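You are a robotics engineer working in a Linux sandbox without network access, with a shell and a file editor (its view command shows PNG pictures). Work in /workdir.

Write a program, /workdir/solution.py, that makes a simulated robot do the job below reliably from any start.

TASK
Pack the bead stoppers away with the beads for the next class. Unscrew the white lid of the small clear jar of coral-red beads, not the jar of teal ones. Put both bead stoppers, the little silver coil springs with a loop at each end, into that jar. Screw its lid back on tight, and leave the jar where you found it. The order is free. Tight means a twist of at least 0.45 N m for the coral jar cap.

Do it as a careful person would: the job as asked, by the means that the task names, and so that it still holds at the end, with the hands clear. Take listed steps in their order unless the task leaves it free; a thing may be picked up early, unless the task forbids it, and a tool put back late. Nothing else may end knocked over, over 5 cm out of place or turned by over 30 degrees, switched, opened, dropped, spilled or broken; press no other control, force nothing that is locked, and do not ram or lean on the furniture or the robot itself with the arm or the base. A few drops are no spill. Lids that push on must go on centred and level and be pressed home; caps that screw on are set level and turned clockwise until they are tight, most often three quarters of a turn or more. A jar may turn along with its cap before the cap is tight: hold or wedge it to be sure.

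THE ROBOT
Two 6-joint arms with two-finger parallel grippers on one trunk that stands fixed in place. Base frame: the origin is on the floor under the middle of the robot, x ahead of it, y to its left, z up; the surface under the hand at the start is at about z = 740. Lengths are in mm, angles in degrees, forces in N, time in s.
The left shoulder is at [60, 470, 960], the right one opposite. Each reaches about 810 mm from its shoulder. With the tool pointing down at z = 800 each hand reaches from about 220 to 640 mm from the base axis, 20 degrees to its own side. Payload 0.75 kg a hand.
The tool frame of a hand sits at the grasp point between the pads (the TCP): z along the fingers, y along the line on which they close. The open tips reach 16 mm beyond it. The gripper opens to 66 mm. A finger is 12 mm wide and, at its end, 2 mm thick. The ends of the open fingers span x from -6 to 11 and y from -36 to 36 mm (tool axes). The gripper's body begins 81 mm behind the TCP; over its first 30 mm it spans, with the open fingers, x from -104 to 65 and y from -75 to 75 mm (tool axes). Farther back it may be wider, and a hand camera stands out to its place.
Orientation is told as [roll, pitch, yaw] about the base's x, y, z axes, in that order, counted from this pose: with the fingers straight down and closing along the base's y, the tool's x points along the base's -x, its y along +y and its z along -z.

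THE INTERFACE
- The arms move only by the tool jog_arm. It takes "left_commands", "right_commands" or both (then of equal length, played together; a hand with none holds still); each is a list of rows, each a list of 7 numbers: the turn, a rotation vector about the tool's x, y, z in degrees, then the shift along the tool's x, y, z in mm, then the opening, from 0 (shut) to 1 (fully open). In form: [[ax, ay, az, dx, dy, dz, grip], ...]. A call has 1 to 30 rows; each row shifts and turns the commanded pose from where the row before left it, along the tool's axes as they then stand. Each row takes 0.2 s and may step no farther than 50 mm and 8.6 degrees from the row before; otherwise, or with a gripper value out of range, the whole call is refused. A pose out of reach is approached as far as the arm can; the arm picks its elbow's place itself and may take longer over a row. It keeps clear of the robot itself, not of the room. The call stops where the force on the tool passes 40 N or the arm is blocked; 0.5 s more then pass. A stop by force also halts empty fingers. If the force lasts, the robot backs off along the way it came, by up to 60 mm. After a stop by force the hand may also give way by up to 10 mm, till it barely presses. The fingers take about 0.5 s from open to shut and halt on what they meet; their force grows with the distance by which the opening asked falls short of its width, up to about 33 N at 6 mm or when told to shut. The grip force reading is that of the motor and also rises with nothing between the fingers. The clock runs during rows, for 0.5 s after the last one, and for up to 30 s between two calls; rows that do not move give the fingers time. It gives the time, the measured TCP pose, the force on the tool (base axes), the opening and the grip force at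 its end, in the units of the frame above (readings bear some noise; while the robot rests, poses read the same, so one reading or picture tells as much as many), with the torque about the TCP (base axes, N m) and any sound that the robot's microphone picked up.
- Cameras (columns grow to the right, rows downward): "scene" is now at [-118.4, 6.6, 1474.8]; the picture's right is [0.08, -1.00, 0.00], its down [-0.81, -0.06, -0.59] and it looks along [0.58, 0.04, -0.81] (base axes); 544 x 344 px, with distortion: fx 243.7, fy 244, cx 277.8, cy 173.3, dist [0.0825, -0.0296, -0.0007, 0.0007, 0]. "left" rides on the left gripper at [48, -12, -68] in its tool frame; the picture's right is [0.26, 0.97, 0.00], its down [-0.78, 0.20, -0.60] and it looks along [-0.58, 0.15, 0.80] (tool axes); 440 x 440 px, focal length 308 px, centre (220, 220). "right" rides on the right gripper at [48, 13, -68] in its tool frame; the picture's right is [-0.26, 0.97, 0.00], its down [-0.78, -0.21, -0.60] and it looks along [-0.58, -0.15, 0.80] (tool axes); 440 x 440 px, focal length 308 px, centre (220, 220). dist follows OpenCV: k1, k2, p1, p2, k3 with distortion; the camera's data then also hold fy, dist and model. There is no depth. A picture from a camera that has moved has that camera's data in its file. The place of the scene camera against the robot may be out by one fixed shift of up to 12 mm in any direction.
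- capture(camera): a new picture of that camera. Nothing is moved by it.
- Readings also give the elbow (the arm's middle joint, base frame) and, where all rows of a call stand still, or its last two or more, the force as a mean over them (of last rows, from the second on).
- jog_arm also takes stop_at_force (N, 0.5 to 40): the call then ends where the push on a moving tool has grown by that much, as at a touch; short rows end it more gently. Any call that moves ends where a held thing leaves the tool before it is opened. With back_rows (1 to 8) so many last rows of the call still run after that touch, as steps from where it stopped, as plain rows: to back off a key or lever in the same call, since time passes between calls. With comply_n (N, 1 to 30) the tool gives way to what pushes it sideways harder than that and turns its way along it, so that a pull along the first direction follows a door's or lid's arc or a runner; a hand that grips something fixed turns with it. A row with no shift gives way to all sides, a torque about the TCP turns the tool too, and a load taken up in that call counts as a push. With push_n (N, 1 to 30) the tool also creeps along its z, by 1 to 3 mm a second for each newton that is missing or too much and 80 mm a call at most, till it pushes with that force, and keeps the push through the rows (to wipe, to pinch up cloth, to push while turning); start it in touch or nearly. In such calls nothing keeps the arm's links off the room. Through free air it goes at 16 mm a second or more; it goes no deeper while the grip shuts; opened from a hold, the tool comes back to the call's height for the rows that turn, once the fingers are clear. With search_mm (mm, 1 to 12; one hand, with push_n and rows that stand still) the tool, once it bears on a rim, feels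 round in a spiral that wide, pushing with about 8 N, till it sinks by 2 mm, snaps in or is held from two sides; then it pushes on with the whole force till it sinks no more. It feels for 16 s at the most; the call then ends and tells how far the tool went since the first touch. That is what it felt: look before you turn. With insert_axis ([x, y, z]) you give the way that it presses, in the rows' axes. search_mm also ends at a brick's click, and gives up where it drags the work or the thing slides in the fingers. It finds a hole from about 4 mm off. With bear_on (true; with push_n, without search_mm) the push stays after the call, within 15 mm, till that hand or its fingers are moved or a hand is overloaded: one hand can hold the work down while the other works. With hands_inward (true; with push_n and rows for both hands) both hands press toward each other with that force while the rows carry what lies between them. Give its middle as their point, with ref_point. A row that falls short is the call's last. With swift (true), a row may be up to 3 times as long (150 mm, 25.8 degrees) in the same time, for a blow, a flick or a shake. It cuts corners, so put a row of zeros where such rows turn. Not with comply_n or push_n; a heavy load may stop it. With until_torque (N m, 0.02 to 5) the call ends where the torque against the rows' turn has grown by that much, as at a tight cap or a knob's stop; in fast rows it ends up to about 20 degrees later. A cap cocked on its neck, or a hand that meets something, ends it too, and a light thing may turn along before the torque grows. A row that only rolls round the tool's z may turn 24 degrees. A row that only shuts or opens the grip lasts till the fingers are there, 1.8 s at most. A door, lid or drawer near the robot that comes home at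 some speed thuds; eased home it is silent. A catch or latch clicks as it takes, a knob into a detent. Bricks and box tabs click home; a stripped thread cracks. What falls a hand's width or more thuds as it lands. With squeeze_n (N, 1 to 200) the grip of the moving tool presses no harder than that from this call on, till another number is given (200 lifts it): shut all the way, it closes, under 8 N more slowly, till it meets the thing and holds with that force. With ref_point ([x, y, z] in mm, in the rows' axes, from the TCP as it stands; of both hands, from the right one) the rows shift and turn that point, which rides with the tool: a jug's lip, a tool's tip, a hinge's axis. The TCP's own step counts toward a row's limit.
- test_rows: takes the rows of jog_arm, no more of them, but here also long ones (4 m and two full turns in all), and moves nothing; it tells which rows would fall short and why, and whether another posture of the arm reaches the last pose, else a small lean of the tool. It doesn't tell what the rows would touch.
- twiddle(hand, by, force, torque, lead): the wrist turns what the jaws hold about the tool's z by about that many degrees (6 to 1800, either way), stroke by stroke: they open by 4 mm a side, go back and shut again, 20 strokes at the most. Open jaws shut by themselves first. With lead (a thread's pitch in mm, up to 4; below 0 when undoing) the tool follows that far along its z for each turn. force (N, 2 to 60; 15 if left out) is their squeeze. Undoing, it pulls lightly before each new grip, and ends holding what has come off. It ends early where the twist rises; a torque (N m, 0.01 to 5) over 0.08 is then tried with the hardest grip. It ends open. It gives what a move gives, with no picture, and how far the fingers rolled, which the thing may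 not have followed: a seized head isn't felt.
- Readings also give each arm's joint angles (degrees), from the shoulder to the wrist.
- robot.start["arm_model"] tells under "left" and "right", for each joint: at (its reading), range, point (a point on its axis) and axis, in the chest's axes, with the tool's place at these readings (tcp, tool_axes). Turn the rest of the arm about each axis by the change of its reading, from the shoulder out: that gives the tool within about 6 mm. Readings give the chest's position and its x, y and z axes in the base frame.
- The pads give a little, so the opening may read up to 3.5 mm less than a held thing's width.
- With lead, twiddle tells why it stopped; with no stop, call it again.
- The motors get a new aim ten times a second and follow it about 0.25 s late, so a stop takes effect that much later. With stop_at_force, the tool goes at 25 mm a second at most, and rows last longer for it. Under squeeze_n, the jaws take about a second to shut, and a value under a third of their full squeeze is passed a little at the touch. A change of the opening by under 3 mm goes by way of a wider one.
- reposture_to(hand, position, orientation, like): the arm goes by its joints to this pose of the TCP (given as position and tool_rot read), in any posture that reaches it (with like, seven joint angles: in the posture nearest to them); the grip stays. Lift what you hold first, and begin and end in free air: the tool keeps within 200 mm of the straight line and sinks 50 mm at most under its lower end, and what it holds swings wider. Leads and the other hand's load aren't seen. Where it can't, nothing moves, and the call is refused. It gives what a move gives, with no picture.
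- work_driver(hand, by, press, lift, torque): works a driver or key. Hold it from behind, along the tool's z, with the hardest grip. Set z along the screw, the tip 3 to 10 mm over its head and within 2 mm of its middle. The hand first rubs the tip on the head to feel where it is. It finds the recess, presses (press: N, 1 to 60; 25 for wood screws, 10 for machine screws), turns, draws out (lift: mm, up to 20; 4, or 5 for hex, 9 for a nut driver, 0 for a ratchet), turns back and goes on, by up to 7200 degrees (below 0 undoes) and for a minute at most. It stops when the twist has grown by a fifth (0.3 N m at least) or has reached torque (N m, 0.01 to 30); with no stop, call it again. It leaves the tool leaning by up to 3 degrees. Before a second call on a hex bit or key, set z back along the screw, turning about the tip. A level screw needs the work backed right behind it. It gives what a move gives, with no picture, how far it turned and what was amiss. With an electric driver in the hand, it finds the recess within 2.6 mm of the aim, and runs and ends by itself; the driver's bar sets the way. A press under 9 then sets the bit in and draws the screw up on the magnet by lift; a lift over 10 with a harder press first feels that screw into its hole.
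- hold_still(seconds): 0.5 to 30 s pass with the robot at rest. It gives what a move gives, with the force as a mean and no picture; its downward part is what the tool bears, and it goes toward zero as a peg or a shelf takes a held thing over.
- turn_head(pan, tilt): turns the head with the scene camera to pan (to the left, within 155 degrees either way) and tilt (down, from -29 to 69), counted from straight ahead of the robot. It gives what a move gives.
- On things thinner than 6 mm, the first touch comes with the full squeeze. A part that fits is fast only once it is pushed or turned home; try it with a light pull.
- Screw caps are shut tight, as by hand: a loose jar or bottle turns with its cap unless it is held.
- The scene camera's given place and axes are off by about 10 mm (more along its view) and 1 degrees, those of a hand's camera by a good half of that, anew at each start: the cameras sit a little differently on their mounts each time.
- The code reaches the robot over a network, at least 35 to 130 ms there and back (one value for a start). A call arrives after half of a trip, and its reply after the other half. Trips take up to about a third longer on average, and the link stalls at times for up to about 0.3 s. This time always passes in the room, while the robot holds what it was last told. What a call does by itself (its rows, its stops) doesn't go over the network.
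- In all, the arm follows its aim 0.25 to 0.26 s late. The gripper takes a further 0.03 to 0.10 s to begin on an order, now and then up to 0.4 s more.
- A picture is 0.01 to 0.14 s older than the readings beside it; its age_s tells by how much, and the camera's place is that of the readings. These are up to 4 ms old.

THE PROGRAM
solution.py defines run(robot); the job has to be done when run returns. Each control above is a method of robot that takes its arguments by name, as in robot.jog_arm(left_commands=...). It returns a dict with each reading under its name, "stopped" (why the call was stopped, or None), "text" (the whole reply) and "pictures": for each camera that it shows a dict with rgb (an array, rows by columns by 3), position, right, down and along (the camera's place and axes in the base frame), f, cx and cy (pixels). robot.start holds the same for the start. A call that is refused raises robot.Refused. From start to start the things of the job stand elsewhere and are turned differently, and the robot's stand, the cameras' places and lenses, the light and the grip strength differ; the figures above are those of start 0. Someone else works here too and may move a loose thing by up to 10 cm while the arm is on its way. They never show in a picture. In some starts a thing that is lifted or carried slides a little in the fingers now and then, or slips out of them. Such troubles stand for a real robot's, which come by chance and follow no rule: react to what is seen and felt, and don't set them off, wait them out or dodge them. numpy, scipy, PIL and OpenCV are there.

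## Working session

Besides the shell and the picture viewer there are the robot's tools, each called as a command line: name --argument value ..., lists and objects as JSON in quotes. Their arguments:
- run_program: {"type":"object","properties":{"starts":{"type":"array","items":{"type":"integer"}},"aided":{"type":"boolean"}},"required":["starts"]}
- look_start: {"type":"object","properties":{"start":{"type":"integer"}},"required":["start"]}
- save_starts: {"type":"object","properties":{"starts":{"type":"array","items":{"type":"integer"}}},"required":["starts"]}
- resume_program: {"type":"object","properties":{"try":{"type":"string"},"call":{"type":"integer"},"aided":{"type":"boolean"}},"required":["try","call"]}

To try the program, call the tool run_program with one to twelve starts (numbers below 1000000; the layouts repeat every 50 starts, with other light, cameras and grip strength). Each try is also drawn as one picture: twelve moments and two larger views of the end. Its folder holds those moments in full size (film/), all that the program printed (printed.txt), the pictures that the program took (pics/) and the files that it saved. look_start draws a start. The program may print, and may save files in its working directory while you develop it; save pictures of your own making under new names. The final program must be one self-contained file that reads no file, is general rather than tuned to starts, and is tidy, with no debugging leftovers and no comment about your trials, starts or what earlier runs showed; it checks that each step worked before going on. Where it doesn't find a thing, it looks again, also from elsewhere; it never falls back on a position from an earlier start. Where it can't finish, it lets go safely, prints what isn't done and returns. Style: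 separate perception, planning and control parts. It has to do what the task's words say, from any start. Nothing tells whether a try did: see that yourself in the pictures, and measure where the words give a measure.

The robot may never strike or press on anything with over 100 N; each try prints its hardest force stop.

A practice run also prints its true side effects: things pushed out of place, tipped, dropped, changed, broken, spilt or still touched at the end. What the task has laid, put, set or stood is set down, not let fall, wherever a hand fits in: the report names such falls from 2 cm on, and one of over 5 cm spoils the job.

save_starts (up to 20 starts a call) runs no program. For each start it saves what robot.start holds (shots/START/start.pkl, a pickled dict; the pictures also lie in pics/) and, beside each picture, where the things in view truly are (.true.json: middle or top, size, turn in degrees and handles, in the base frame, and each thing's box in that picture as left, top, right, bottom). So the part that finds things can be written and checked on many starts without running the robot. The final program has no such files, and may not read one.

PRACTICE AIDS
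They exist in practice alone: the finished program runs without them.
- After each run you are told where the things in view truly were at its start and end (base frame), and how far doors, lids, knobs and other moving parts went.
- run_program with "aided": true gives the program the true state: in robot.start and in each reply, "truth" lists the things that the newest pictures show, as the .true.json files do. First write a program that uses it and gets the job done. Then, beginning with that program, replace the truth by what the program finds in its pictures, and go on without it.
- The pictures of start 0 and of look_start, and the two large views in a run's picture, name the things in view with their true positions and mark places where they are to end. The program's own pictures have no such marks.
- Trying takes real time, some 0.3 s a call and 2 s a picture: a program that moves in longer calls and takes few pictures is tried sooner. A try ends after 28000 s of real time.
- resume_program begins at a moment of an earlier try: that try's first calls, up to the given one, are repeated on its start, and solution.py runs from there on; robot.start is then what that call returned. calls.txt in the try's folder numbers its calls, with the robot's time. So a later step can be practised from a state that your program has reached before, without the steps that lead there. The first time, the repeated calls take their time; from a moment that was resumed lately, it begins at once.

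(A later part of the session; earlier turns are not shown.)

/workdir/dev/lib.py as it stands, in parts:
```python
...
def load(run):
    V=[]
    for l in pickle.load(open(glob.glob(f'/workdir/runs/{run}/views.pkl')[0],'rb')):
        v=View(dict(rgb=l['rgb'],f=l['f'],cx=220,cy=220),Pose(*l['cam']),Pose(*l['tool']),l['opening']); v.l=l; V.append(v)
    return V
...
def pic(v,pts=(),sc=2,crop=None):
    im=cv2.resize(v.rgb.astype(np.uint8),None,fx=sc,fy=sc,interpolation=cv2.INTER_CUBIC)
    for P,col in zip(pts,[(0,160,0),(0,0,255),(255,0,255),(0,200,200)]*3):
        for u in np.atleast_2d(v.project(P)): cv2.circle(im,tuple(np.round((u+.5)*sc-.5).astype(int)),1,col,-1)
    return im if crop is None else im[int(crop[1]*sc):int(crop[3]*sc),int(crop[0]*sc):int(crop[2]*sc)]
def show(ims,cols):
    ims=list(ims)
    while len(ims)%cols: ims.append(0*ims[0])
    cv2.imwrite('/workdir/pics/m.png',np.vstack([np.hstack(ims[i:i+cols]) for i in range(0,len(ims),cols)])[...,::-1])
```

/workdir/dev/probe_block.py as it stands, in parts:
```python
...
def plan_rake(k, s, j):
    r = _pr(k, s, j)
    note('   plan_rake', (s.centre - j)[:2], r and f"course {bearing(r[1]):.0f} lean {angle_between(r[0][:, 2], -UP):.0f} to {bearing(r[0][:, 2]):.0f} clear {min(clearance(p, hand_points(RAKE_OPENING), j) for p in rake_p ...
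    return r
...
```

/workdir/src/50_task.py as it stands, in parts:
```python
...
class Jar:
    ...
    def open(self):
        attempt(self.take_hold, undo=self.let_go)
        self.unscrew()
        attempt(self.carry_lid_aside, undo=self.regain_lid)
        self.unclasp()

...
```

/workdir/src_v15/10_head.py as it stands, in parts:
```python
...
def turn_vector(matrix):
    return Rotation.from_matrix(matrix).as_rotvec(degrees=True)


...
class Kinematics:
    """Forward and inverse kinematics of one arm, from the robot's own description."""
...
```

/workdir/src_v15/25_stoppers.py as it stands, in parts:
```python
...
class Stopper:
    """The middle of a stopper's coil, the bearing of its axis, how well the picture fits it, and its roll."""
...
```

run_program --starts '[0,15,22,31,38,9]' --aided true

```text
start 0: the program ran to its end; ended at 419 s after 202 calls; force stops 0; side effects: none; picture: runs/074_start0/film.png
truly, at the start (base frame, mm): coral bead jar middle [350.0, -150.0, 836.0], turned -90.0 degrees; spring bead stopper middle [418.0, 144.0, 745.0], turned 5.0 degrees; spring bead stopper middle [439.0, 37.0, 745.0], turned -92.0 degrees; coral jar cap middle [350.0, -150.0, 869.0], turned -90.0 degrees; acrylic block middle [350.0, -150.0, 770.0], turned -90.0 degrees; silver band ring middle [500.0, 50.0, 742.0], turned -90.0 degrees; silver signet ring middle [500.0, 10.0, 744.0], turned -90.0 degrees; repair dish middle [540.0, 160.0, 752.0], turned -90.0 degrees; silver bangle middle [570.0, 30.0, 743.0], turned -90.0 degrees; round resin pendant middle [530.0, -110.0, 742.0], turned -90.0 degrees; oval resin pendant middle [530.0, -170.0, 742.0], turned -90.0 degrees; bead dish middle [515.0, 310.0, 757.0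], turned -90.0 degrees
truly, at the end (base frame, mm): coral bead jar middle [352.0, -153.0, 836.0], turned -88.0 degrees; spring bead stopper middle [299.0, -160.0, 745.0], turned -20.0 degrees; spring bead stopper middle [306.0, -123.0, 745.0], turned -119.0 degrees; coral jar cap middle [352.0, -153.0, 869.0], turned -88.0 degrees; acrylic block middle [352.0, -153.0, 770.0], turned -88.0 degrees; oval resin pendant middle [530.0, -170.0, 742.0], turned -90.0 degrees; round resin pendant middle [530.0, -110.0, 742.0], turned -90.0 degrees; hand mirror middle [585.0, -315.0, 746.0], turned 0.0 degrees; silver signet ring middle [500.0, 10.0, 744.0], turned -90.0 degrees; silver bangle middle [570.0, 30.0, 743.0], turned -90.0 degrees; teal jar cap middle [600.0, 350.0, 809.0], turned -90.0 degrees; bead dish middle [515.0, 310.0, 757.0], turned -90.0 degrees; repair dish middle [540.0, 160.0, 752.0], turned -90.0 degrees; teal bead jar middle [600.0, 350.0, 776.0], turned -90.0 degrees; lamp tray middle [765.0, -160.0, 759.0], slid to 0.0 (shut 0.0, open 100.0); packing drawer middle [404.0, -437.0, 637.0], slid to 0.0 (shut 0.0, open 340.0)
truly, parts that move: turntable key slides from 0 (shut) to 2 (open) mm: -0 at the start, -0 to -0 on the way, -0 at the end; lamp timer key slides from 0 (shut) to 2 (open) mm: -0 at the start, -0 to -0 on the way, -0 at the end; cleaner start key slides from 0 (shut) to 2 (open) mm: -0 at the start, -0 to -0 on the way, -0 at the end; bead scale tare button slides from 0 (shut) to 2 (open) mm: -0 at the start, -0 to -0 on the way, -0 at the end; cleaner lid turns from 0 (shut) to 100 (open) degrees: -0 at the start, -0 to -0 on the way, -0 at the end; 10 dollar key slides from 0 (shut) to 2 (open) mm: -0 at the start, -0 to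 -0 on the way, -0 at the end; 25 dollar key slides from 0 (shut) to 2 (open) mm: -0 at the start, -0 to -0 on the way, -0 at the end; reader OK key slides from 0 (shut) to 2 (open) mm: -0 at the start, -0 to -0 on the way, -0 at the end
case 0 ([-51, -10], -20, 0) LOST views 8+30 jar [0. 0. 0.] block [0. 0. 0.]
case 1 ([-46, 30], -119, 0) LOST views 43+16 jar [0. 0. 0.] block [0. 0. 0.]
Not done: the lid is untouched; 2 of 2 stoppers were not seen to go into the jar.

start 15: the program ran to its end; ended at 540 s after 273 calls; force stops 7, the hardest at 46 N; side effects: console block tipped; jar coral tipped; jar coral was pushed out of place; console block was pushed out of place; picture: runs/074_start15/film.png
truly, at the start (base frame, mm): coral bead jar middle [400.0, -100.0, 836.0], turned -90.0 degrees; spring bead stopper middle [351.0, 234.0, 745.0], turned -6.0 degrees; spring bead stopper middle [421.0, 141.0, 745.0], turned 39.0 degrees; coral jar cap middle [400.0, -100.0, 869.0], turned -90.0 degrees; acrylic block middle [400.0, -100.0, 770.0], turned -90.0 degrees
truly, at the end (base frame, mm): spring bead stopper middle [431.0, -62.0, 745.0], turned -44.0 degrees; acrylic block middle [381.0, -122.0, 770.0], turned -97.0 degrees; oval resin pendant middle [580.0, -120.0, 742.0], turned -90.0 degrees; round resin pendant middle [580.0, -60.0, 742.0], turned -90.0 degrees; hand mirror middle [635.0, -265.0, 746.0], turned 0.0 degrees; silver bangle middle [620.0, 80.0, 743.0], turned -90.0 degrees; packing drawer middle [454.0, -387.0, 637.0], slid to 0.0 (shut 0.0, open 340.0); lamp timer key middle [810.0, -110.0, 826.0], slid to -0.0 (shut 0.0, open 2.0); bead scale middle [635.0, -460.0, 749.0], turned -90.0 degrees; bead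 scale tare button middle [549.0, -515.0, 759.0], slid to -0.0 (shut 0.0, open 2.0); bead dish middle [565.0, 360.0, 757.0], turned -90.0 degrees; teal jar cap middle [650.0, 400.0, 809.0], turned -90.0 degrees; lamp tray middle [815.0, -110.0, 759.0], slid to 0.0 (shut 0.0, open 100.0); repair dish middle [590.0, 210.0, 752.0], turned -90.0 degrees; resin curing lamp middle [850.0, -110.0, 782.0], turned -90.0 degrees; purple bracelet middle [620.0, 555.0, 852.0], turned -90.0 degrees
truly, parts that move: bead scale tare button slides from 0 (shut) to 2 (open) mm: -0 at the start, -0 to -0 on the way, -0 at the end; tool drawer slides from 0 (shut) to 340 (open) mm: 0 at the start, 0 to 0 on the way, 0 at the end; packing drawer slides from 0 (shut) to 340 (open) mm: 0 at the start, 0 to 0 on the way, 0 at the end; lamp timer key slides from 0 (shut) to 2 (open) mm: -0 at the start, -0 to -0 on the way, -0 at the end; lamp tray slides from 0 (shut) to 100 (open) mm: 0 at the start, 0 to 0 on the way, 0 at the end; cleaner lid turns from 0 (shut) to 100 (open) degrees: -0 at the start, -0 to -0 on the way, -0 at the end; 10 dollar key slides from 0 (shut) to 2 (open) mm: -0 at the start, -0 to -0 on the way, -0 at the end; 25 dollar key slides from 0 (shut) to 2 (open) mm: -0 at the start, -0 to -0 on the way, -0 at the end
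case 0 ([-33, 47], -105, 0) left views 8+5 jar [0. 0. 0.] block [0. 0. 0.]
case 1 ([91, 121], -48, 0) left views 14+8 jar [0. 0. 0.] block [0. 0. 0.]
case 2 ([-57, -12], -168, 133) LOST views 23+18 jar [-268.  -42.  155.] block [-25. -15.  -6.]
case 3 ([50, 60], -44, 0) LOST views 46+23 jar [0. 0. 0.] block [0. 0. 0.]
Not done: the lid is untouched; 2 of 2 stoppers were not seen to go into the jar.

start 22: the program ran to its end; ended at 867 s after 439 calls; force stops 0; side effects: none; picture: runs/074_start22/film.png
truly, at the start (base frame, mm): coral bead jar middle [400.0, -150.0, 836.0], turned -90.0 degrees; spring bead stopper middle [307.0, 143.0, 745.0], turned -41.0 degrees; spring bead stopper middle [426.0, 81.0, 745.0], turned 135.0 degrees; coral jar cap middle [400.0, -150.0, 869.0], turned -90.0 degrees; acrylic block middle [400.0, -150.0, 770.0], turned -90.0 degrees; silver band ring middle [550.0, 50.0, 742.0], turned -90.0 degrees; silver signet ring middle [550.0, 10.0, 744.0], turned -90.0 degrees; repair dish middle [590.0, 160.0, 752.0], turned -90.0 degrees
truly, at the end (base frame, mm): coral bead jar middle [421.0, -176.0, 836.0], turned -86.0 degrees; spring bead stopper middle [306.0, 44.0, 745.0], turned -63.0 degrees; spring bead stopper middle [434.0, -130.0, 748.0], turned -55.0 degrees; coral jar cap middle [421.0, -176.0, 869.0], turned -86.0 degrees; acrylic block middle [420.0, -176.0, 770.0], turned -86.0 degrees; silver band ring middle [550.0, 50.0, 742.0], turned -90.0 degrees; silver signet ring middle [550.0, 10.0, 744.0], turned -90.0 degrees; tool drawer middle [454.0, 92.0, 637.0], slid to 0.0 (shut 0.0, open 340.0); repair dish middle [590.0, 160.0, 752.0], turned -90.0 degrees; round resin pendant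 middle [580.0, -110.0, 742.0], turned -90.0 degrees; silver bangle middle [620.0, 30.0, 743.0], turned -90.0 degrees; oval resin pendant middle [580.0, -170.0, 742.0], turned -90.0 degrees; bead dish middle [565.0, 310.0, 757.0], turned -90.0 degrees; bead scale tare button middle [549.0, -565.0, 759.0], slid to -0.0 (shut 0.0, open 2.0); bead scale middle [635.0, -510.0, 749.0], turned -90.0 degrees
truly, parts that move: tool drawer slides from 0 (shut) to 340 (open) mm: 0 at the start, 0 to 0 on the way, 0 at the end; cleaner start key slides from 0 (shut) to 2 (open) mm: -0 at the start, -0 to -0 on the way, -0 at the end; bead scale tare button slides from 0 (shut) to 2 (open) mm: -0 at the start, -0 to -0 on the way, -0 at the end; cleaner lid turns from 0 (shut) to 100 (open) degrees: -0 at the start, -0 to -0 on the way, -0 at the end; lamp timer key slides from 0 (shut) to 2 (open) mm: -0 at the start, -0 to -0 on the way, -0 at the end; packing drawer slides from 0 (shut) to 340 (open) mm: 0 at the start, 0 to 0 on the way, 0 at the end; lamp tray slides from 0 (shut) to 100 (open) mm: 0 at the start, 0 to 0 on the way, 0 at the end; 10 dollar key slides from 0 (shut) to 2 (open) mm: -0 at the start, -0 to -0 on the way, -0 at the end
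case 0 ([9, 50], 95, 90) right views 8+25 jar [0. 0. 0.] block [0. 0. 0.]
case 1 ([-42, 44], -2, 90) left views 34+7 jar [0. 0. 0.] block [0. 0. 0.]
case 2 ([-38, 46], -96, 90) left views 42+7 jar [ 0.  0. -1.] block [ 1.  0. -1.]
case 3 ([22, 43], -60, 90) LOST views 50+25 jar [0. 0. 0.] block [0. 0. 0.]
case 4 ([-60, 21], -10, 0) left views 83+7 jar [0. 0. 0.] block [0. 0. 0.]
Not done: the lid is untouched; 2 of 2 stoppers were not seen to go into the jar.

start 31: the program ran to its end; ended at 871 s after 423 calls; force stops 0; side effects: none; picture: runs/074_start31/film.png
truly, at the start (base frame, mm): coral bead jar middle [450.0, -150.0, 836.0], turned -90.0 degrees; spring bead stopper middle [454.0, 67.0, 745.0], turned -89.0 degrees; spring bead stopper middle [481.0, 126.0, 745.0], turned 91.0 degrees; coral jar cap middle [450.0, -150.0, 869.0], turned -90.0 degrees; acrylic block middle [450.0, -150.0, 770.0], turned -90.0 degrees
truly, at the end (base frame, mm): coral bead jar middle [451.0, -151.0, 836.0], turned -90.0 degrees; spring bead stopper middle [512.0, -107.0, 745.0], turned -180.0 degrees; spring bead stopper middle [538.0, -99.0, 744.0], turned 73.0 degrees; coral jar cap middle [451.0, -151.0, 869.0], turned -90.0 degrees; acrylic block middle [451.0, -151.0, 770.0], turned -90.0 degrees; silver signet ring middle [600.0, 10.0, 744.0], turned -90.0 degrees; silver band ring middle [600.0, 50.0, 742.0], turned -90.0 degrees; tool drawer middle [504.0, 92.0, 637.0], slid to 0.0 (shut 0.0, open 340.0); silver bangle middle [670.0, 30.0, 743.0], turned -90.0 degrees; bead dish middle [615.0, 310.0, 757.0], turned -90.0 degrees; teal jar cap middle [700.0, 350.0, 809.0], turned -90.0 degrees; purple bracelet middle [670.0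, 505.0, 852.0], turned -90.0 degrees; repair dish middle [640.0, 160.0, 752.0], turned -90.0 degrees; teal bead jar middle [700.0, 350.0, 776.0], turned -90.0 degrees
truly, parts that move: tool drawer slides from 0 (shut) to 340 (open) mm: 0 at the start, 0 to 0 on the way, 0 at the end; cleaner start key slides from 0 (shut) to 2 (open) mm: -0 at the start, -0 to -0 on the way, -0 at the end; bead scale tare button slides from 0 (shut) to 2 (open) mm: -0 at the start, -0 to -0 on the way, -0 at the end; cleaner lid turns from 0 (shut) to 100 (open) degrees: -0 at the start, -0 to -0 on the way, -0 at the end; packing drawer slides from 0 (shut) to 340 (open) mm: 0 at the start, 0 to 0 on the way, 0 at the end; 10 dollar key slides from 0 (shut) to 2 (open) mm: -0 at the start, -0 to -0 on the way, -0 at the end; lamp timer key slides from 0 (shut) to 2 (open) mm: -0 at the start, -0 to -0 on the way, -0 at the end; lamp tray slides from 0 (shut) to 100 (open) mm: 0 at the start, 0 to 0 on the way, 0 at the end
case 0 ([-24, 57], 75, 0) left views 8+7 jar [0. 0. 0.] block [0. 0. 0.]
case 1 ([37, 53], 87, 133) LOST views 16+29 jar [0. 0. 0.] block [0. 0. 0.]
case 2 ([182, 74], -151, 0) right views 50+24 jar [0. 0. 0.] block [0. 0. 0.]
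case 3 ([-40, 31], -130, 0) left views 75+9 jar [0. 0. 0.] block [0. 0. 0.]
case 4 ([21, 49], -122, 0) LOST views 85+19 jar [0. 0. 0.] block [0. 0. 0.]
Not done: the lid is untouched; 2 of 2 stoppers were not seen to go into the jar.

start 38: the program ran to its end; ended at 519 s after 245 calls; force stops 0; side effects: none; picture: runs/074_start38/film.png
truly, at the start (base frame, mm): coral bead jar middle [450.0, -200.0, 836.0], turned -90.0 degrees; spring bead stopper middle [431.0, 85.0, 745.0], turned 102.0 degrees; spring bead stopper middle [484.0, 43.0, 745.0], turned -132.0 degrees; coral jar cap middle [450.0, -200.0, 869.0], turned -90.0 degrees; acrylic block middle [450.0, -200.0, 770.0], turned -90.0 degrees; oval resin pendant middle [630.0, -220.0, 742.0], turned -90.0 degrees; round resin pendant middle [630.0, -160.0, 742.0], turned -90.0 degrees; silver band ring middle [600.0, 0.0, 742.0], turned -90.0 degrees
truly, at the end (base frame, mm): coral bead jar middle [450.0, -200.0, 836.0], turned -90.0 degrees; spring bead stopper middle [351.0, -20.0, 745.0], turned 125.0 degrees; spring bead stopper middle [486.0, -688.0, 744.0], turned 25.0 degrees; coral jar cap middle [450.0, -200.0, 869.0], turned -90.0 degrees; acrylic block middle [450.0, -200.0, 770.0], turned -90.0 degrees; silver band ring middle [600.0, 0.0, 742.0], turned -90.0 degrees; tool drawer middle [504.0, 42.0, 637.0], slid to 0.0 (shut 0.0, open 340.0); round resin pendant middle [630.0, -160.0, 742.0], turned -90.0 degrees; repair dish middle [640.0, 110.0, 752.0], turned -90.0 degrees; oval resin pendant middle [630.0, -220.0, 742.0], turned -90.0 degrees
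truly, parts that move: packing drawer slides from 0 (shut) to 340 (open) mm: 0 at the start, 0 to 0 on the way, 0 at the end; tool drawer slides from 0 (shut) to 340 (open) mm: 0 at the start, 0 to 0 on the way, 0 at the end; cleaner start key slides from 0 (shut) to 2 (open) mm: -0 at the start, -0 to -0 on the way, -0 at the end; cleaner lid turns from 0 (shut) to 100 (open) degrees: -0 at the start, -0 to -0 on the way, -0 at the end; lamp timer key slides from 0 (shut) to 2 (open) mm: -0 at the start, -0 to -0 on the way, -0 at the end; bead scale tare button slides from 0 (shut) to 2 (open) mm: -0 at the start, -0 to -0 on the way, -0 at the end; reader OK key slides from 0 (shut) to 2 (open) mm: -0 at the start, -0 to -0 on the way, -0 at the end; lamp tray slides from 0 (shut) to 100 (open) mm: 0 at the start, 0 to 0 on the way, 0 at the end
case 0 ([2, 81], 44, 0) right views 8+25 jar [0. 0. 0.] block [0. 0. 0.]
case 1 ([36, -488], 25, 133) LOST views 34+16 jar [0. 0. 0.] block [0. 0. 0.]
Stopped: it found no way there; nothing moved.
Not done: the lid is untouched; 2 of 2 stoppers were not seen to go into the jar.

start 9: the program ran to its end; ended at 875 s after 428 calls; force stops 0; side effects: none; picture: runs/074_start9/film.png
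truly, at the start (base frame, mm): coral bead jar middle [400.0, -150.0, 836.0], turned -90.0 degrees; spring bead stopper middle [373.0, 159.0, 745.0], turned -7.0 degrees; spring bead stopper middle [455.0, 160.0, 745.0], turned -15.0 degrees; coral jar cap middle [400.0, -150.0, 869.0], turned -90.0 degrees; acrylic block middle [400.0, -150.0, 770.0], turned -90.0 degrees; silver band ring middle [550.0, 50.0, 742.0], turned -90.0 degrees; silver signet ring middle [550.0, 10.0, 744.0], turned -90.0 degrees; repair dish middle [590.0, 160.0, 752.0], turned -90.0 degrees
truly, at the end (base frame, mm): coral bead jar middle [401.0, -154.0, 836.0], turned -88.0 degrees; spring bead stopper middle [373.0, 159.0, 745.0], turned -7.0 degrees; spring bead stopper middle [296.0, 43.0, 745.0], turned 113.0 degrees; coral jar cap middle [401.0, -154.0, 869.0], turned -88.0 degrees; hand mirror middle [635.0, -315.0, 746.0], turned 0.0 degrees; oval resin pendant middle [580.0, -170.0, 742.0], turned -90.0 degrees; acrylic block middle [401.0, -154.0, 770.0], turned -87.0 degrees; round resin pendant middle [580.0, -110.0, 742.0], turned -90.0 degrees; bead scale middle [635.0, -510.0, 749.0], turned -90.0 degrees; silver band ring middle [550.0, 50.0, 742.0], turned -90.0 degrees; silver signet ring middle [550.0, 10.0, 744.0], turned -90.0 degrees; turntable key middle [786.0, -390.0, 763.0], slid to -0.0 (shut 0.0, open 2.0); packing drawer middle [454.0, -437.0, 637.0], slid to 0.0 (shut 0.0, open 340.0); tool drawer middle [454.0, 92.0, 637.0], slid to 0.0 (shut 0.0, open 340.0); repair dish middle [590.0, 160.0, 752.0], turned -90.0 degrees; lamp tray middle [815.0, -160.0, 759.0], slid to 0.0 (shut 0.0, open 100.0)
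truly, parts that move: packing drawer slides from 0 (shut) to 340 (open) mm: 0 at the start, 0 to 0 on the way, 0 at the end; tool drawer slides from 0 (shut) to 340 (open) mm: 0 at the start, 0 to 0 on the way, 0 at the end; bead scale tare button slides from 0 (shut) to 2 (open) mm: -0 at the start, -0 to -0 on the way, -0 at the end; cleaner start key slides from 0 (shut) to 2 (open) mm: -0 at the start, -0 to -0 on the way, -0 at the end; cleaner lid turns from 0 (shut) to 100 (open) degrees: -0 at the start, -0 to -0 on the way, -0 at the end; 10 dollar key slides from 0 (shut) to 2 (open) mm: -0 at the start, -0 to -0 on the way, -0 at the end; lamp timer key slides from 0 (shut) to 2 (open) mm: -0 at the start, -0 to -0 on the way, -0 at the end; reader OK key slides from 0 (shut) to 2 (open) mm: -0 at the start, -0 to -0 on the way, -0 at the end
case 0 ([-37, 51], -122, 0) left views 8+7 jar [0. 0. 0.] block [0. 0. 0.]
case 1 ([-18, 47], 11, 0) right views 16+25 jar [0. 0. 0.] block [0. 0. 0.]
case 2 ([-53, 51], 65, 0) left views 42+11 jar [0. 0. 0.] block [0. 0. 0.]
case 3 ([-29, 48], 16, 0) right views 54+26 jar [0. 0. 0.] block [0. 0. 0.]
case 4 ([-13, 68], 52, 0) left views 81+5 jar [0. 0. 0.] block [0. 0. 0.]
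Not done: the lid is untouched; 2 of 2 stoppers were not seen to go into the jar.
```

```bash
cd /workdir && cp final_v15.py solution.py && awk '/## DROP 2/,/## OUTCOME case 2/' runs/074_start15/trace.txt | grep -v -E "try_for" | cut -c1-230 | head -70
```

```text
## DROP 2 [ 366.8 -118.8  744.6]
237 note st[ 356.2 -134.9  744.6] h8 r242 s0.105 op 65.7/66.1 v24  
237 centre_in [ 411.1 -139.   869.5] op 65.7/66.1 v24  
   plan_rake [-54.9   4.1] course 96 lean 41 to -52 clear 12
   l settle<4.0 n4 miss[ 2.2 -5.7 14.1] q[46.5 75.2] FAILED
   track st[ 337.9 -130.1  755.7] h5 r242 s0.107 [ 27.6 -16.6  55.8] v25
   ## sound 252.8 ['heard: thud, thud']
   !! left 254.0 stopped in row 4 (left hand): the force on the tool passed its limit at 40 N (the readings F[3.0, -10.6, 1.7] T[0.47, 0.14, 0.2] q[ 67.9  51.2  74.9 -28.9  21.4  26. ]
   !! left 255.1 stopped in row 3 (left hand): the force on the tool passed its limit at 40 N (the readings F[-1.1, 1.8, 10.1] T[0.48, 0.19, 0.12] q[ 68.2  51.9  73.3 -28.8  23.2  27.2]
   l settle<1.4 n2 miss[ -7.3  45.2 -17. ] q[51.9 73.3] FAILED
   !! left 256.3 stopped in row 3 (left hand): the force on the tool passed its limit at 40 N (the readings F[-1.0, 2.3, 4.1] T[-0.09, 0.03, -0.17] q[ 68.1  52.   73.1 -28.3  23.4  26.8]
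258 come_down  op 5.8/66.1 v25  
268 rake [348.8 -65.3 744.6] op 66.1/66.1 v25  
   !! reposture left 268.1 -> 269.1 moved [-0.   2.   0.9  0.1  0.4  1.3]
272 note  op 66.1/66.1 v26  
275 note  op 66.1/66.1 v27  
279 note  op 66.1/66.1 v28  
283 note  op 66.1/66.1 v29  
287 note  op 66.1/66.1 v30  
291 note  op 66.1/66.1 v31  
294 note  op 66.1/66.1 v32  
301 note  op 66.1/66.1 v33  
305 note  op 66.1/66.1 v34  
305 fetch  op 66.1/66.1 v34  
317 note  op 66.1/66.1 v35  
321 note  op 66.1/66.1 v36  
325 note  op 66.1/66.1 v37  
331 note  op 66.1/66.1 v38  
337 note  op 66.1/66.1 v39  
340 note  op 66.1/66.1 v40  
340 fetch  op 66.1/66.1 v40  
340 pass_over False op 66.1/66.1 v40  
## OUTCOME case 2 ([-57, -12], -168, 133) LOST views 23+18 jar [-268.  -42.  155.] block [-25. -15.  -6.]
```

```bash
cd /workdir && for s in 0 22 31 38 9; do echo "=== $s"; grep -E "plan_rake|OUTCOME|!!|sound" runs/074_start$s/trace.txt | grep -v reposture | cut -c1-150 | uniq -w 14 -c | head -42; done
```

```text
=== 0
      8    plan_rake [-54.  -16.4] None
      2 ## OUTCOME case 0 ([-51, -10], -20, 0) LOST views 8+30 jar [0. 0. 0.] block [0. 0. 0.]
=== 22
      4    plan_rake [ 5.9 49.6] course 1 lean 41 to -70 clear 13
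      1 ## OUTCOME case 0 ([9, 50], 95, 90) right views 8+25 jar [0. 0. 0.] block [0. 0. 0.]
      1    plan_rake [-44.9  41. ] course 87 lean 41 to -51 clear 13
      1 ## OUTCOME case 1 ([-42, 44], -2, 90) left views 34+7 jar [0. 0. 0.] block [0. 0. 0.]
      1    plan_rake [-42.6  42.6] course 78 lean 41 to -51 clear 13
      1 ## OUTCOME case 2 ([-38, 46], -96, 90) left views 42+7 jar [ 0.  0. -1.] block [ 1.  0. -1.]
      8    plan_rake [20.9 40.7] None
      1 ## OUTCOME case 3 ([22, 43], -60, 90) LOST views 50+25 jar [0. 0. 0.] block [0. 0. 0.]
      1    plan_rake [-61.3  11.2] course 85 lean 40 to -60 clear 9
      1 ## OUTCOME case 4 ([-60, 21], -10, 0) left views 83+7 jar [0. 0. 0.] block [0. 0. 0.]
=== 31
      1    plan_rake [-16.1  58.6] course 154 lean 41 to -38 clear 13
      1 ## OUTCOME case 0 ([-24, 57], 75, 0) left views 8+7 jar [0. 0. 0.] block [0. 0. 0.]
      9    plan_rake [42.4 49.6] course 7 lean 41 to -64 clear 13
      1 ## OUTCOME case 1 ([37, 53], 87, 133) LOST views 16+29 jar [0. 0. 0.] block [0. 0. 0.]
      1    !! left 396.4 stopped in row 7 (left hand): the held thing left the tool; the commanded pose is now the  F[-5.0, 6.8, -1.0] T[-0.12, 0.05, -0.01] q
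      1    ## sound 396.4 ['heard: thud']
      4    plan_rake [191.5  69.7] None
      1 ## OUTCOME case 2 ([182, 74], -151, 0) right views 50+24 jar [0. 0. 0.] block [0. 0. 0.]
      2    plan_rake [-38.5  37.1] course 71 lean 41 to -47 clear 12
      1 ## OUTCOME case 3 ([-40, 31], -130, 0) left views 75+9 jar [0. 0. 0.] block [0. 0. 0.]
      1    plan_rake [24.4 51.2] course 6 lean 41 to -65 clear 13
      1 ## OUTCOME case 4 ([21, 49], -122, 0) LOST views 85+19 jar [0. 0. 0.] block [0. 0. 0.]
=== 38
      1    ## sound 100.5 ['heard: thud']
      5    plan_rake [17.6 76.1] None
      1 ## OUTCOME case 0 ([2, 81], 44, 0) right views 8+25 jar [0. 0. 0.] block [0. 0. 0.]
      1    ## sound 366.2 ['heard: thud']
      1 ## OUTCOME case 1 ([36, -488], 25, 133) LOST views 34+16 jar [0. 0. 0.] block [0. 0. 0.]
      1    !! left 496.2 left hand out of reach, approached as far as the arm can F[3.8, -6.1, -2.4] T[0.05, 0.0, -0.09] q[ 61.8  36.6  81.1  58.3   6.5 -60. 
=== 9
      1    plan_rake [-45.5  44.3] course 88 lean 40 to -44 clear 13
      1 ## OUTCOME case 0 ([-37, 51], -122, 0) left views 8+7 jar [0. 0. 0.] block [0. 0. 0.]
      5    plan_rake [-23.6  38.9] None
      1 ## OUTCOME case 1 ([-18, 47], 11, 0) right views 16+25 jar [0. 0. 0.] block [0. 0. 0.]
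      1    !! left 446.5 stopped in row 2 (left hand): the held thing left the tool; the commanded pose is now the  F[-3.3, 4.4, -0.3] T[-0.07, -0.32, 0.16] q
      1    plan_rake [-47.5  22.6] course 67 lean 40 to -25 clear 14
      1 ## OUTCOME case 2 ([-53, 51], 65, 0) left views 42+11 jar [0. 0. 0.] block [0. 0. 0.]
      5    plan_rake [-33.8  37.7] None
      2 ## OUTCOME case 3 ([-29, 48], 16, 0) right views 54+26 jar [0. 0. 0.] block [0. 0. 0.]
```

```bash
cd /workdir/dev && python3 - <<'E'
from lib import *
V=load('074_start15')
for i in (22,23,24,25,26):
    v=V[i]; print(i,v.l['time'],v.tool.p,'lean',turn_vector(v.l['lean']),[(t['name'][:12],t['centre'],t['yaw'],t['tilt']) for t in v.l['truth'] if t['name'] in ('coral bead jar','acrylic block','spring bead stopper')])
show([pic(V[i],sc=1) for i in (24,25,26)],3)
C=pickle.load(open('../runs/074_start15/calls.pkl','rb'))
for i,c in enumerate(C):
    r=c['reply']
    if 236<r['time']<262: print(i,c['control'],r['time'],[ (len(v)) for k,v in c['args'].items() if 'commands' in k],r['left_position'],r['left_tool_rot'],r['left_opening'],r['left_ft_force'],(r['stopped'] or '')[:30])
E
```

```text
22 211.0 [358.8 -50.9 944.4] lean [0. 0. 0.] [('coral bead j', [405.0, -106.0, 836.0], -91.0, 0), ('spring bead ', [361.0, -44.0, 928.0], -56.0, 7), ('spring bead ', [421.0, 141.0, 745.0], 39.0, 0), ('acrylic bloc', [406.0, -106.0, 770.0], -91.0, 0)]
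23 235.0 [355.  -40.6 884.9] lean [0. 0. 0.] [('coral bead j', [408.0, -123.0, 836.0], -93.0, 0), ('spring bead ', [349.0, -119.0, 744.0], -168.0, 133), ('spring bead ', [421.0, 141.0, 745.0], 39.0, 0), ('acrylic bloc', [406.0, -107.0, 770.0], -91.0, 0)]
24 236.9 [307.8 -39.9 913.9] lean [0. 0. 0.] [('coral bead j', [408.0, -123.0, 836.0], -93.0, 0), ('spring bead ', [349.0, -119.0, 744.0], -168.0, 133), ('spring bead ', [421.0, 141.0, 745.0], 39.0, 0), ('acrylic bloc', [406.0, -107.0, 770.0], -91.0, 0)]
25 249.2 [ 335.9 -112.7  817.7] lean [0. 0. 0.] [('coral bead j', [412.0, -129.0, 836.0], -93.0, 0), ('spring bead ', [349.0, -119.0, 744.0], -168.0, 133), ('spring bead ', [421.0, 141.0, 745.0], 39.0, 0), ('acrylic bloc', [410.0, -113.0, 770.0], -91.0, 0)]
26 271.9 [295.9   5.2 893.6] lean [0. 0. 0.] [('coral bead j', [140.0, -165.0, 72.0], 62.0, 92), ('spring bead ', [421.0, 141.0, 745.0], 39.0, 0), ('acrylic bloc', [381.0, -122.0, 770.0], -97.0, 90)]
105 jog_arm 236.9 [6] [307.8, -39.9, 913.9] [-0.2, -8.7, -62.4] 65.7 [5.7, -9.6, 1.5] 
106 jog_arm 242.4 [10] [332.8, -106.6, 924.2] [12.8, -38.9, -72.5] 65.7 [2.8, -7.9, 1.1] 
107 jog_arm 245.0 [10] [334.3, -109.1, 817.8] [13.4, -40.3, -73.4] 65.7 [-3.5, 9.0, 5.9] 
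108 jog_arm 246.4 [4] [335.3, -111.5, 817.6] [13.7, -40.6, -72.8] 65.7 [-4.5, 13.7, 12.1] 
109 jog_arm 247.8 [4] [335.8, -112.0, 817.5] [13.7, -40.6, -73.3] 65.7 [-5.5, 16.8, 18.4] 
110 jog_arm 249.2 [4] [335.9, -112.7, 817.7] [13.3, -40.9, -72.8] 65.7 [-0.5, -2.3, 23.3] 
111 jog_arm 252.8 [2] [329.3, -98.8, 779.1] [11.6, -37.0, -70.3] 6.2 [-2.8, 8.0, 5.1] 
112 jog_arm 254.0 [10] [327.9, -96.4, 762.8] [11.2, -34.9, -69.3] 5.6 [3.0, -10.6, 1.7] stopped in row 4 (left hand): 
113 jog_arm 255.1 [10] [328.5, -98.8, 762.9] [10.9, -34.5, -67.7] 5.5 [-1.1, 1.8, 10.1] stopped in row 3 (left hand): 
114 jog_arm 256.3 [14] [328.8, -99.0, 762.9] [10.7, -34.4, -67.5] 5.5 [-1.0, 2.3, 4.1] stopped in row 3 (left hand): 
115 jog_arm 257.9 [5] [329.5, -100.6, 763.0] [10.7, -35.0, -67.6] 5.8 [-6.7, 16.7, 12.0] 
116 jog_arm 261.9 [17] [314.8, -23.8, 760.5] [8.6, -36.7, -66.6] 6.7 [0.6, -17.0, 3.1] 
```

View /workdir/pics/m.png

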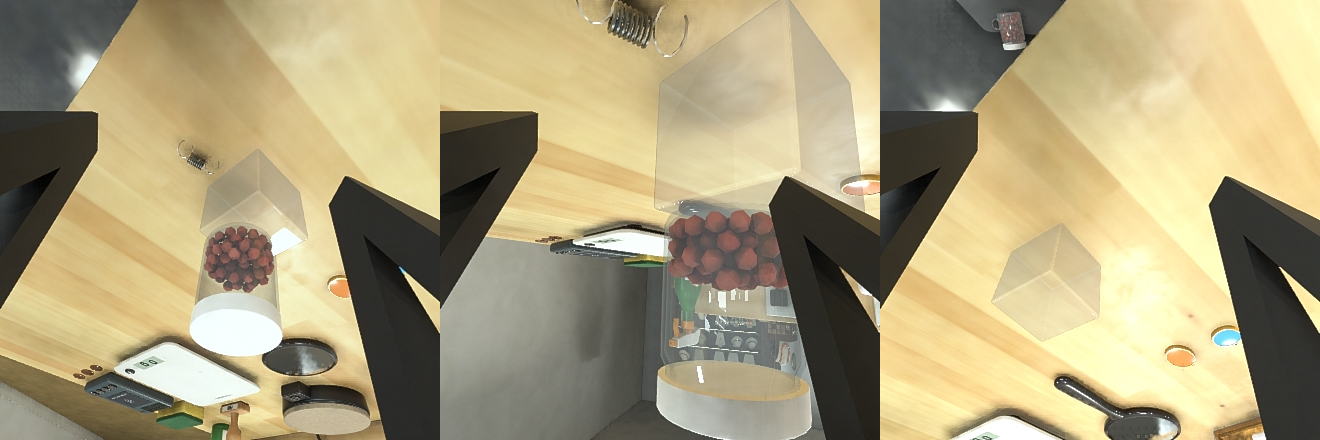

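```bash
cd /workdir && grep -h "plan_rake" runs/074_start*/trace.txt | grep -v None | cut -c1-90; cd dev && cat > t_tier1.py <<'E'
from lib import *
from multiprocessing import Pool
from collections import Counter
S=pickle.load(open('/workdir/shots/0/start.pkl','rb')); K={s:Kinematics(S,s) for s in ('left','right')}
def leaning_attitudes(k,p): return []
def one(c):
    j,p,h=c; s=Stopper(np.r_[j[:2]+p,744.6],h)
    return next((side for side in K if plan_rake(K[side],s,j)),None)
if __name__=='__main__':
    with Pool(2) as P: print(Counter(P.map(one,pickle.load(open('bad2.pkl','rb'))[::2])))
E
time python3 t_tier1.py
python3 - <<'E'
from lib import *
# height of the hand after the first move of each descent, over where it finally settled
A=[]
for f in sorted(glob.glob('../runs/06[0-9]_*/calls.pkl')+glob.glob('../runs/07[0-3]_*/calls.pkl')):
    C=pickle.load(open(f,'rb'))
    for side in ('left','right'):
        z=[(c['reply'][side+'_position'][2],c['reply'][side+'_opening'],len(c['args'][side+'_commands'])) for c in C if side+'_commands' in c['args']]
        for i in range(1,len(z)-4):
            if z[i-1][0]>895 and 790<z[i][0]<835 and z[i][1]>60 and z[i+1][1]>60 or 0:
                k=i
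                while k+1<len(z) and z[k+1][1]>60 and abs(z[k+1][0]-z[i][0])<25 and z[k+1][2]<=5: k+=1
                if k+1<len(z) and z[k+1][1]<30: A.append(z[i][0]-z[k][0])
print(len(A),np.percentile(A,[0,1,5,50,95,99,100]))
E
```

```text
   plan_rake [-54.9   4.1] course 96 lean 41 to -52 clear 12
   plan_rake [ 5.9 49.6] course 1 lean 41 to -70 clear 13
   plan_rake [-44.9  41. ] course 87 lean 41 to -51 clear 13
   plan_rake [-42.6  42.6] course 78 lean 41 to -51 clear 13
   plan_rake [-61.3  11.2] course 85 lean 40 to -60 clear 9
   plan_rake [-16.1  58.6] course 154 lean 41 to -38 clear 13
   plan_rake [42.4 49.6] course 7 lean 41 to -64 clear 13
   plan_rake [-38.5  37.1] course 71 lean 41 to -47 clear 12
   plan_rake [  4.4 100.6] course 127 lean 30 to -61 clear 27
   plan_rake [24.4 51.2] course 6 lean 41 to -65 clear 13
   plan_rake [-81.4 104. ] course 97 lean 35 to -83 clear 26
   plan_rake [-45.5  44.3] course 88 lean 40 to -44 clear 13
   plan_rake [-17.1  46.3] course -162 lean 40 to -45 clear 10
   plan_rake [-47.5  22.6] course 67 lean 40 to -25 clear 14
   plan_rake [-27.4  46.4] course -151 lean 35 to -59 clear 12
Counter({'left': 18, 'right': 15, None: 12})
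95 [-10.3  -8.5  -4.3   3.4   6.7   9.4  18.1]
real	1m43.903s
user	3m15.776s
sys	0m0.124s
```

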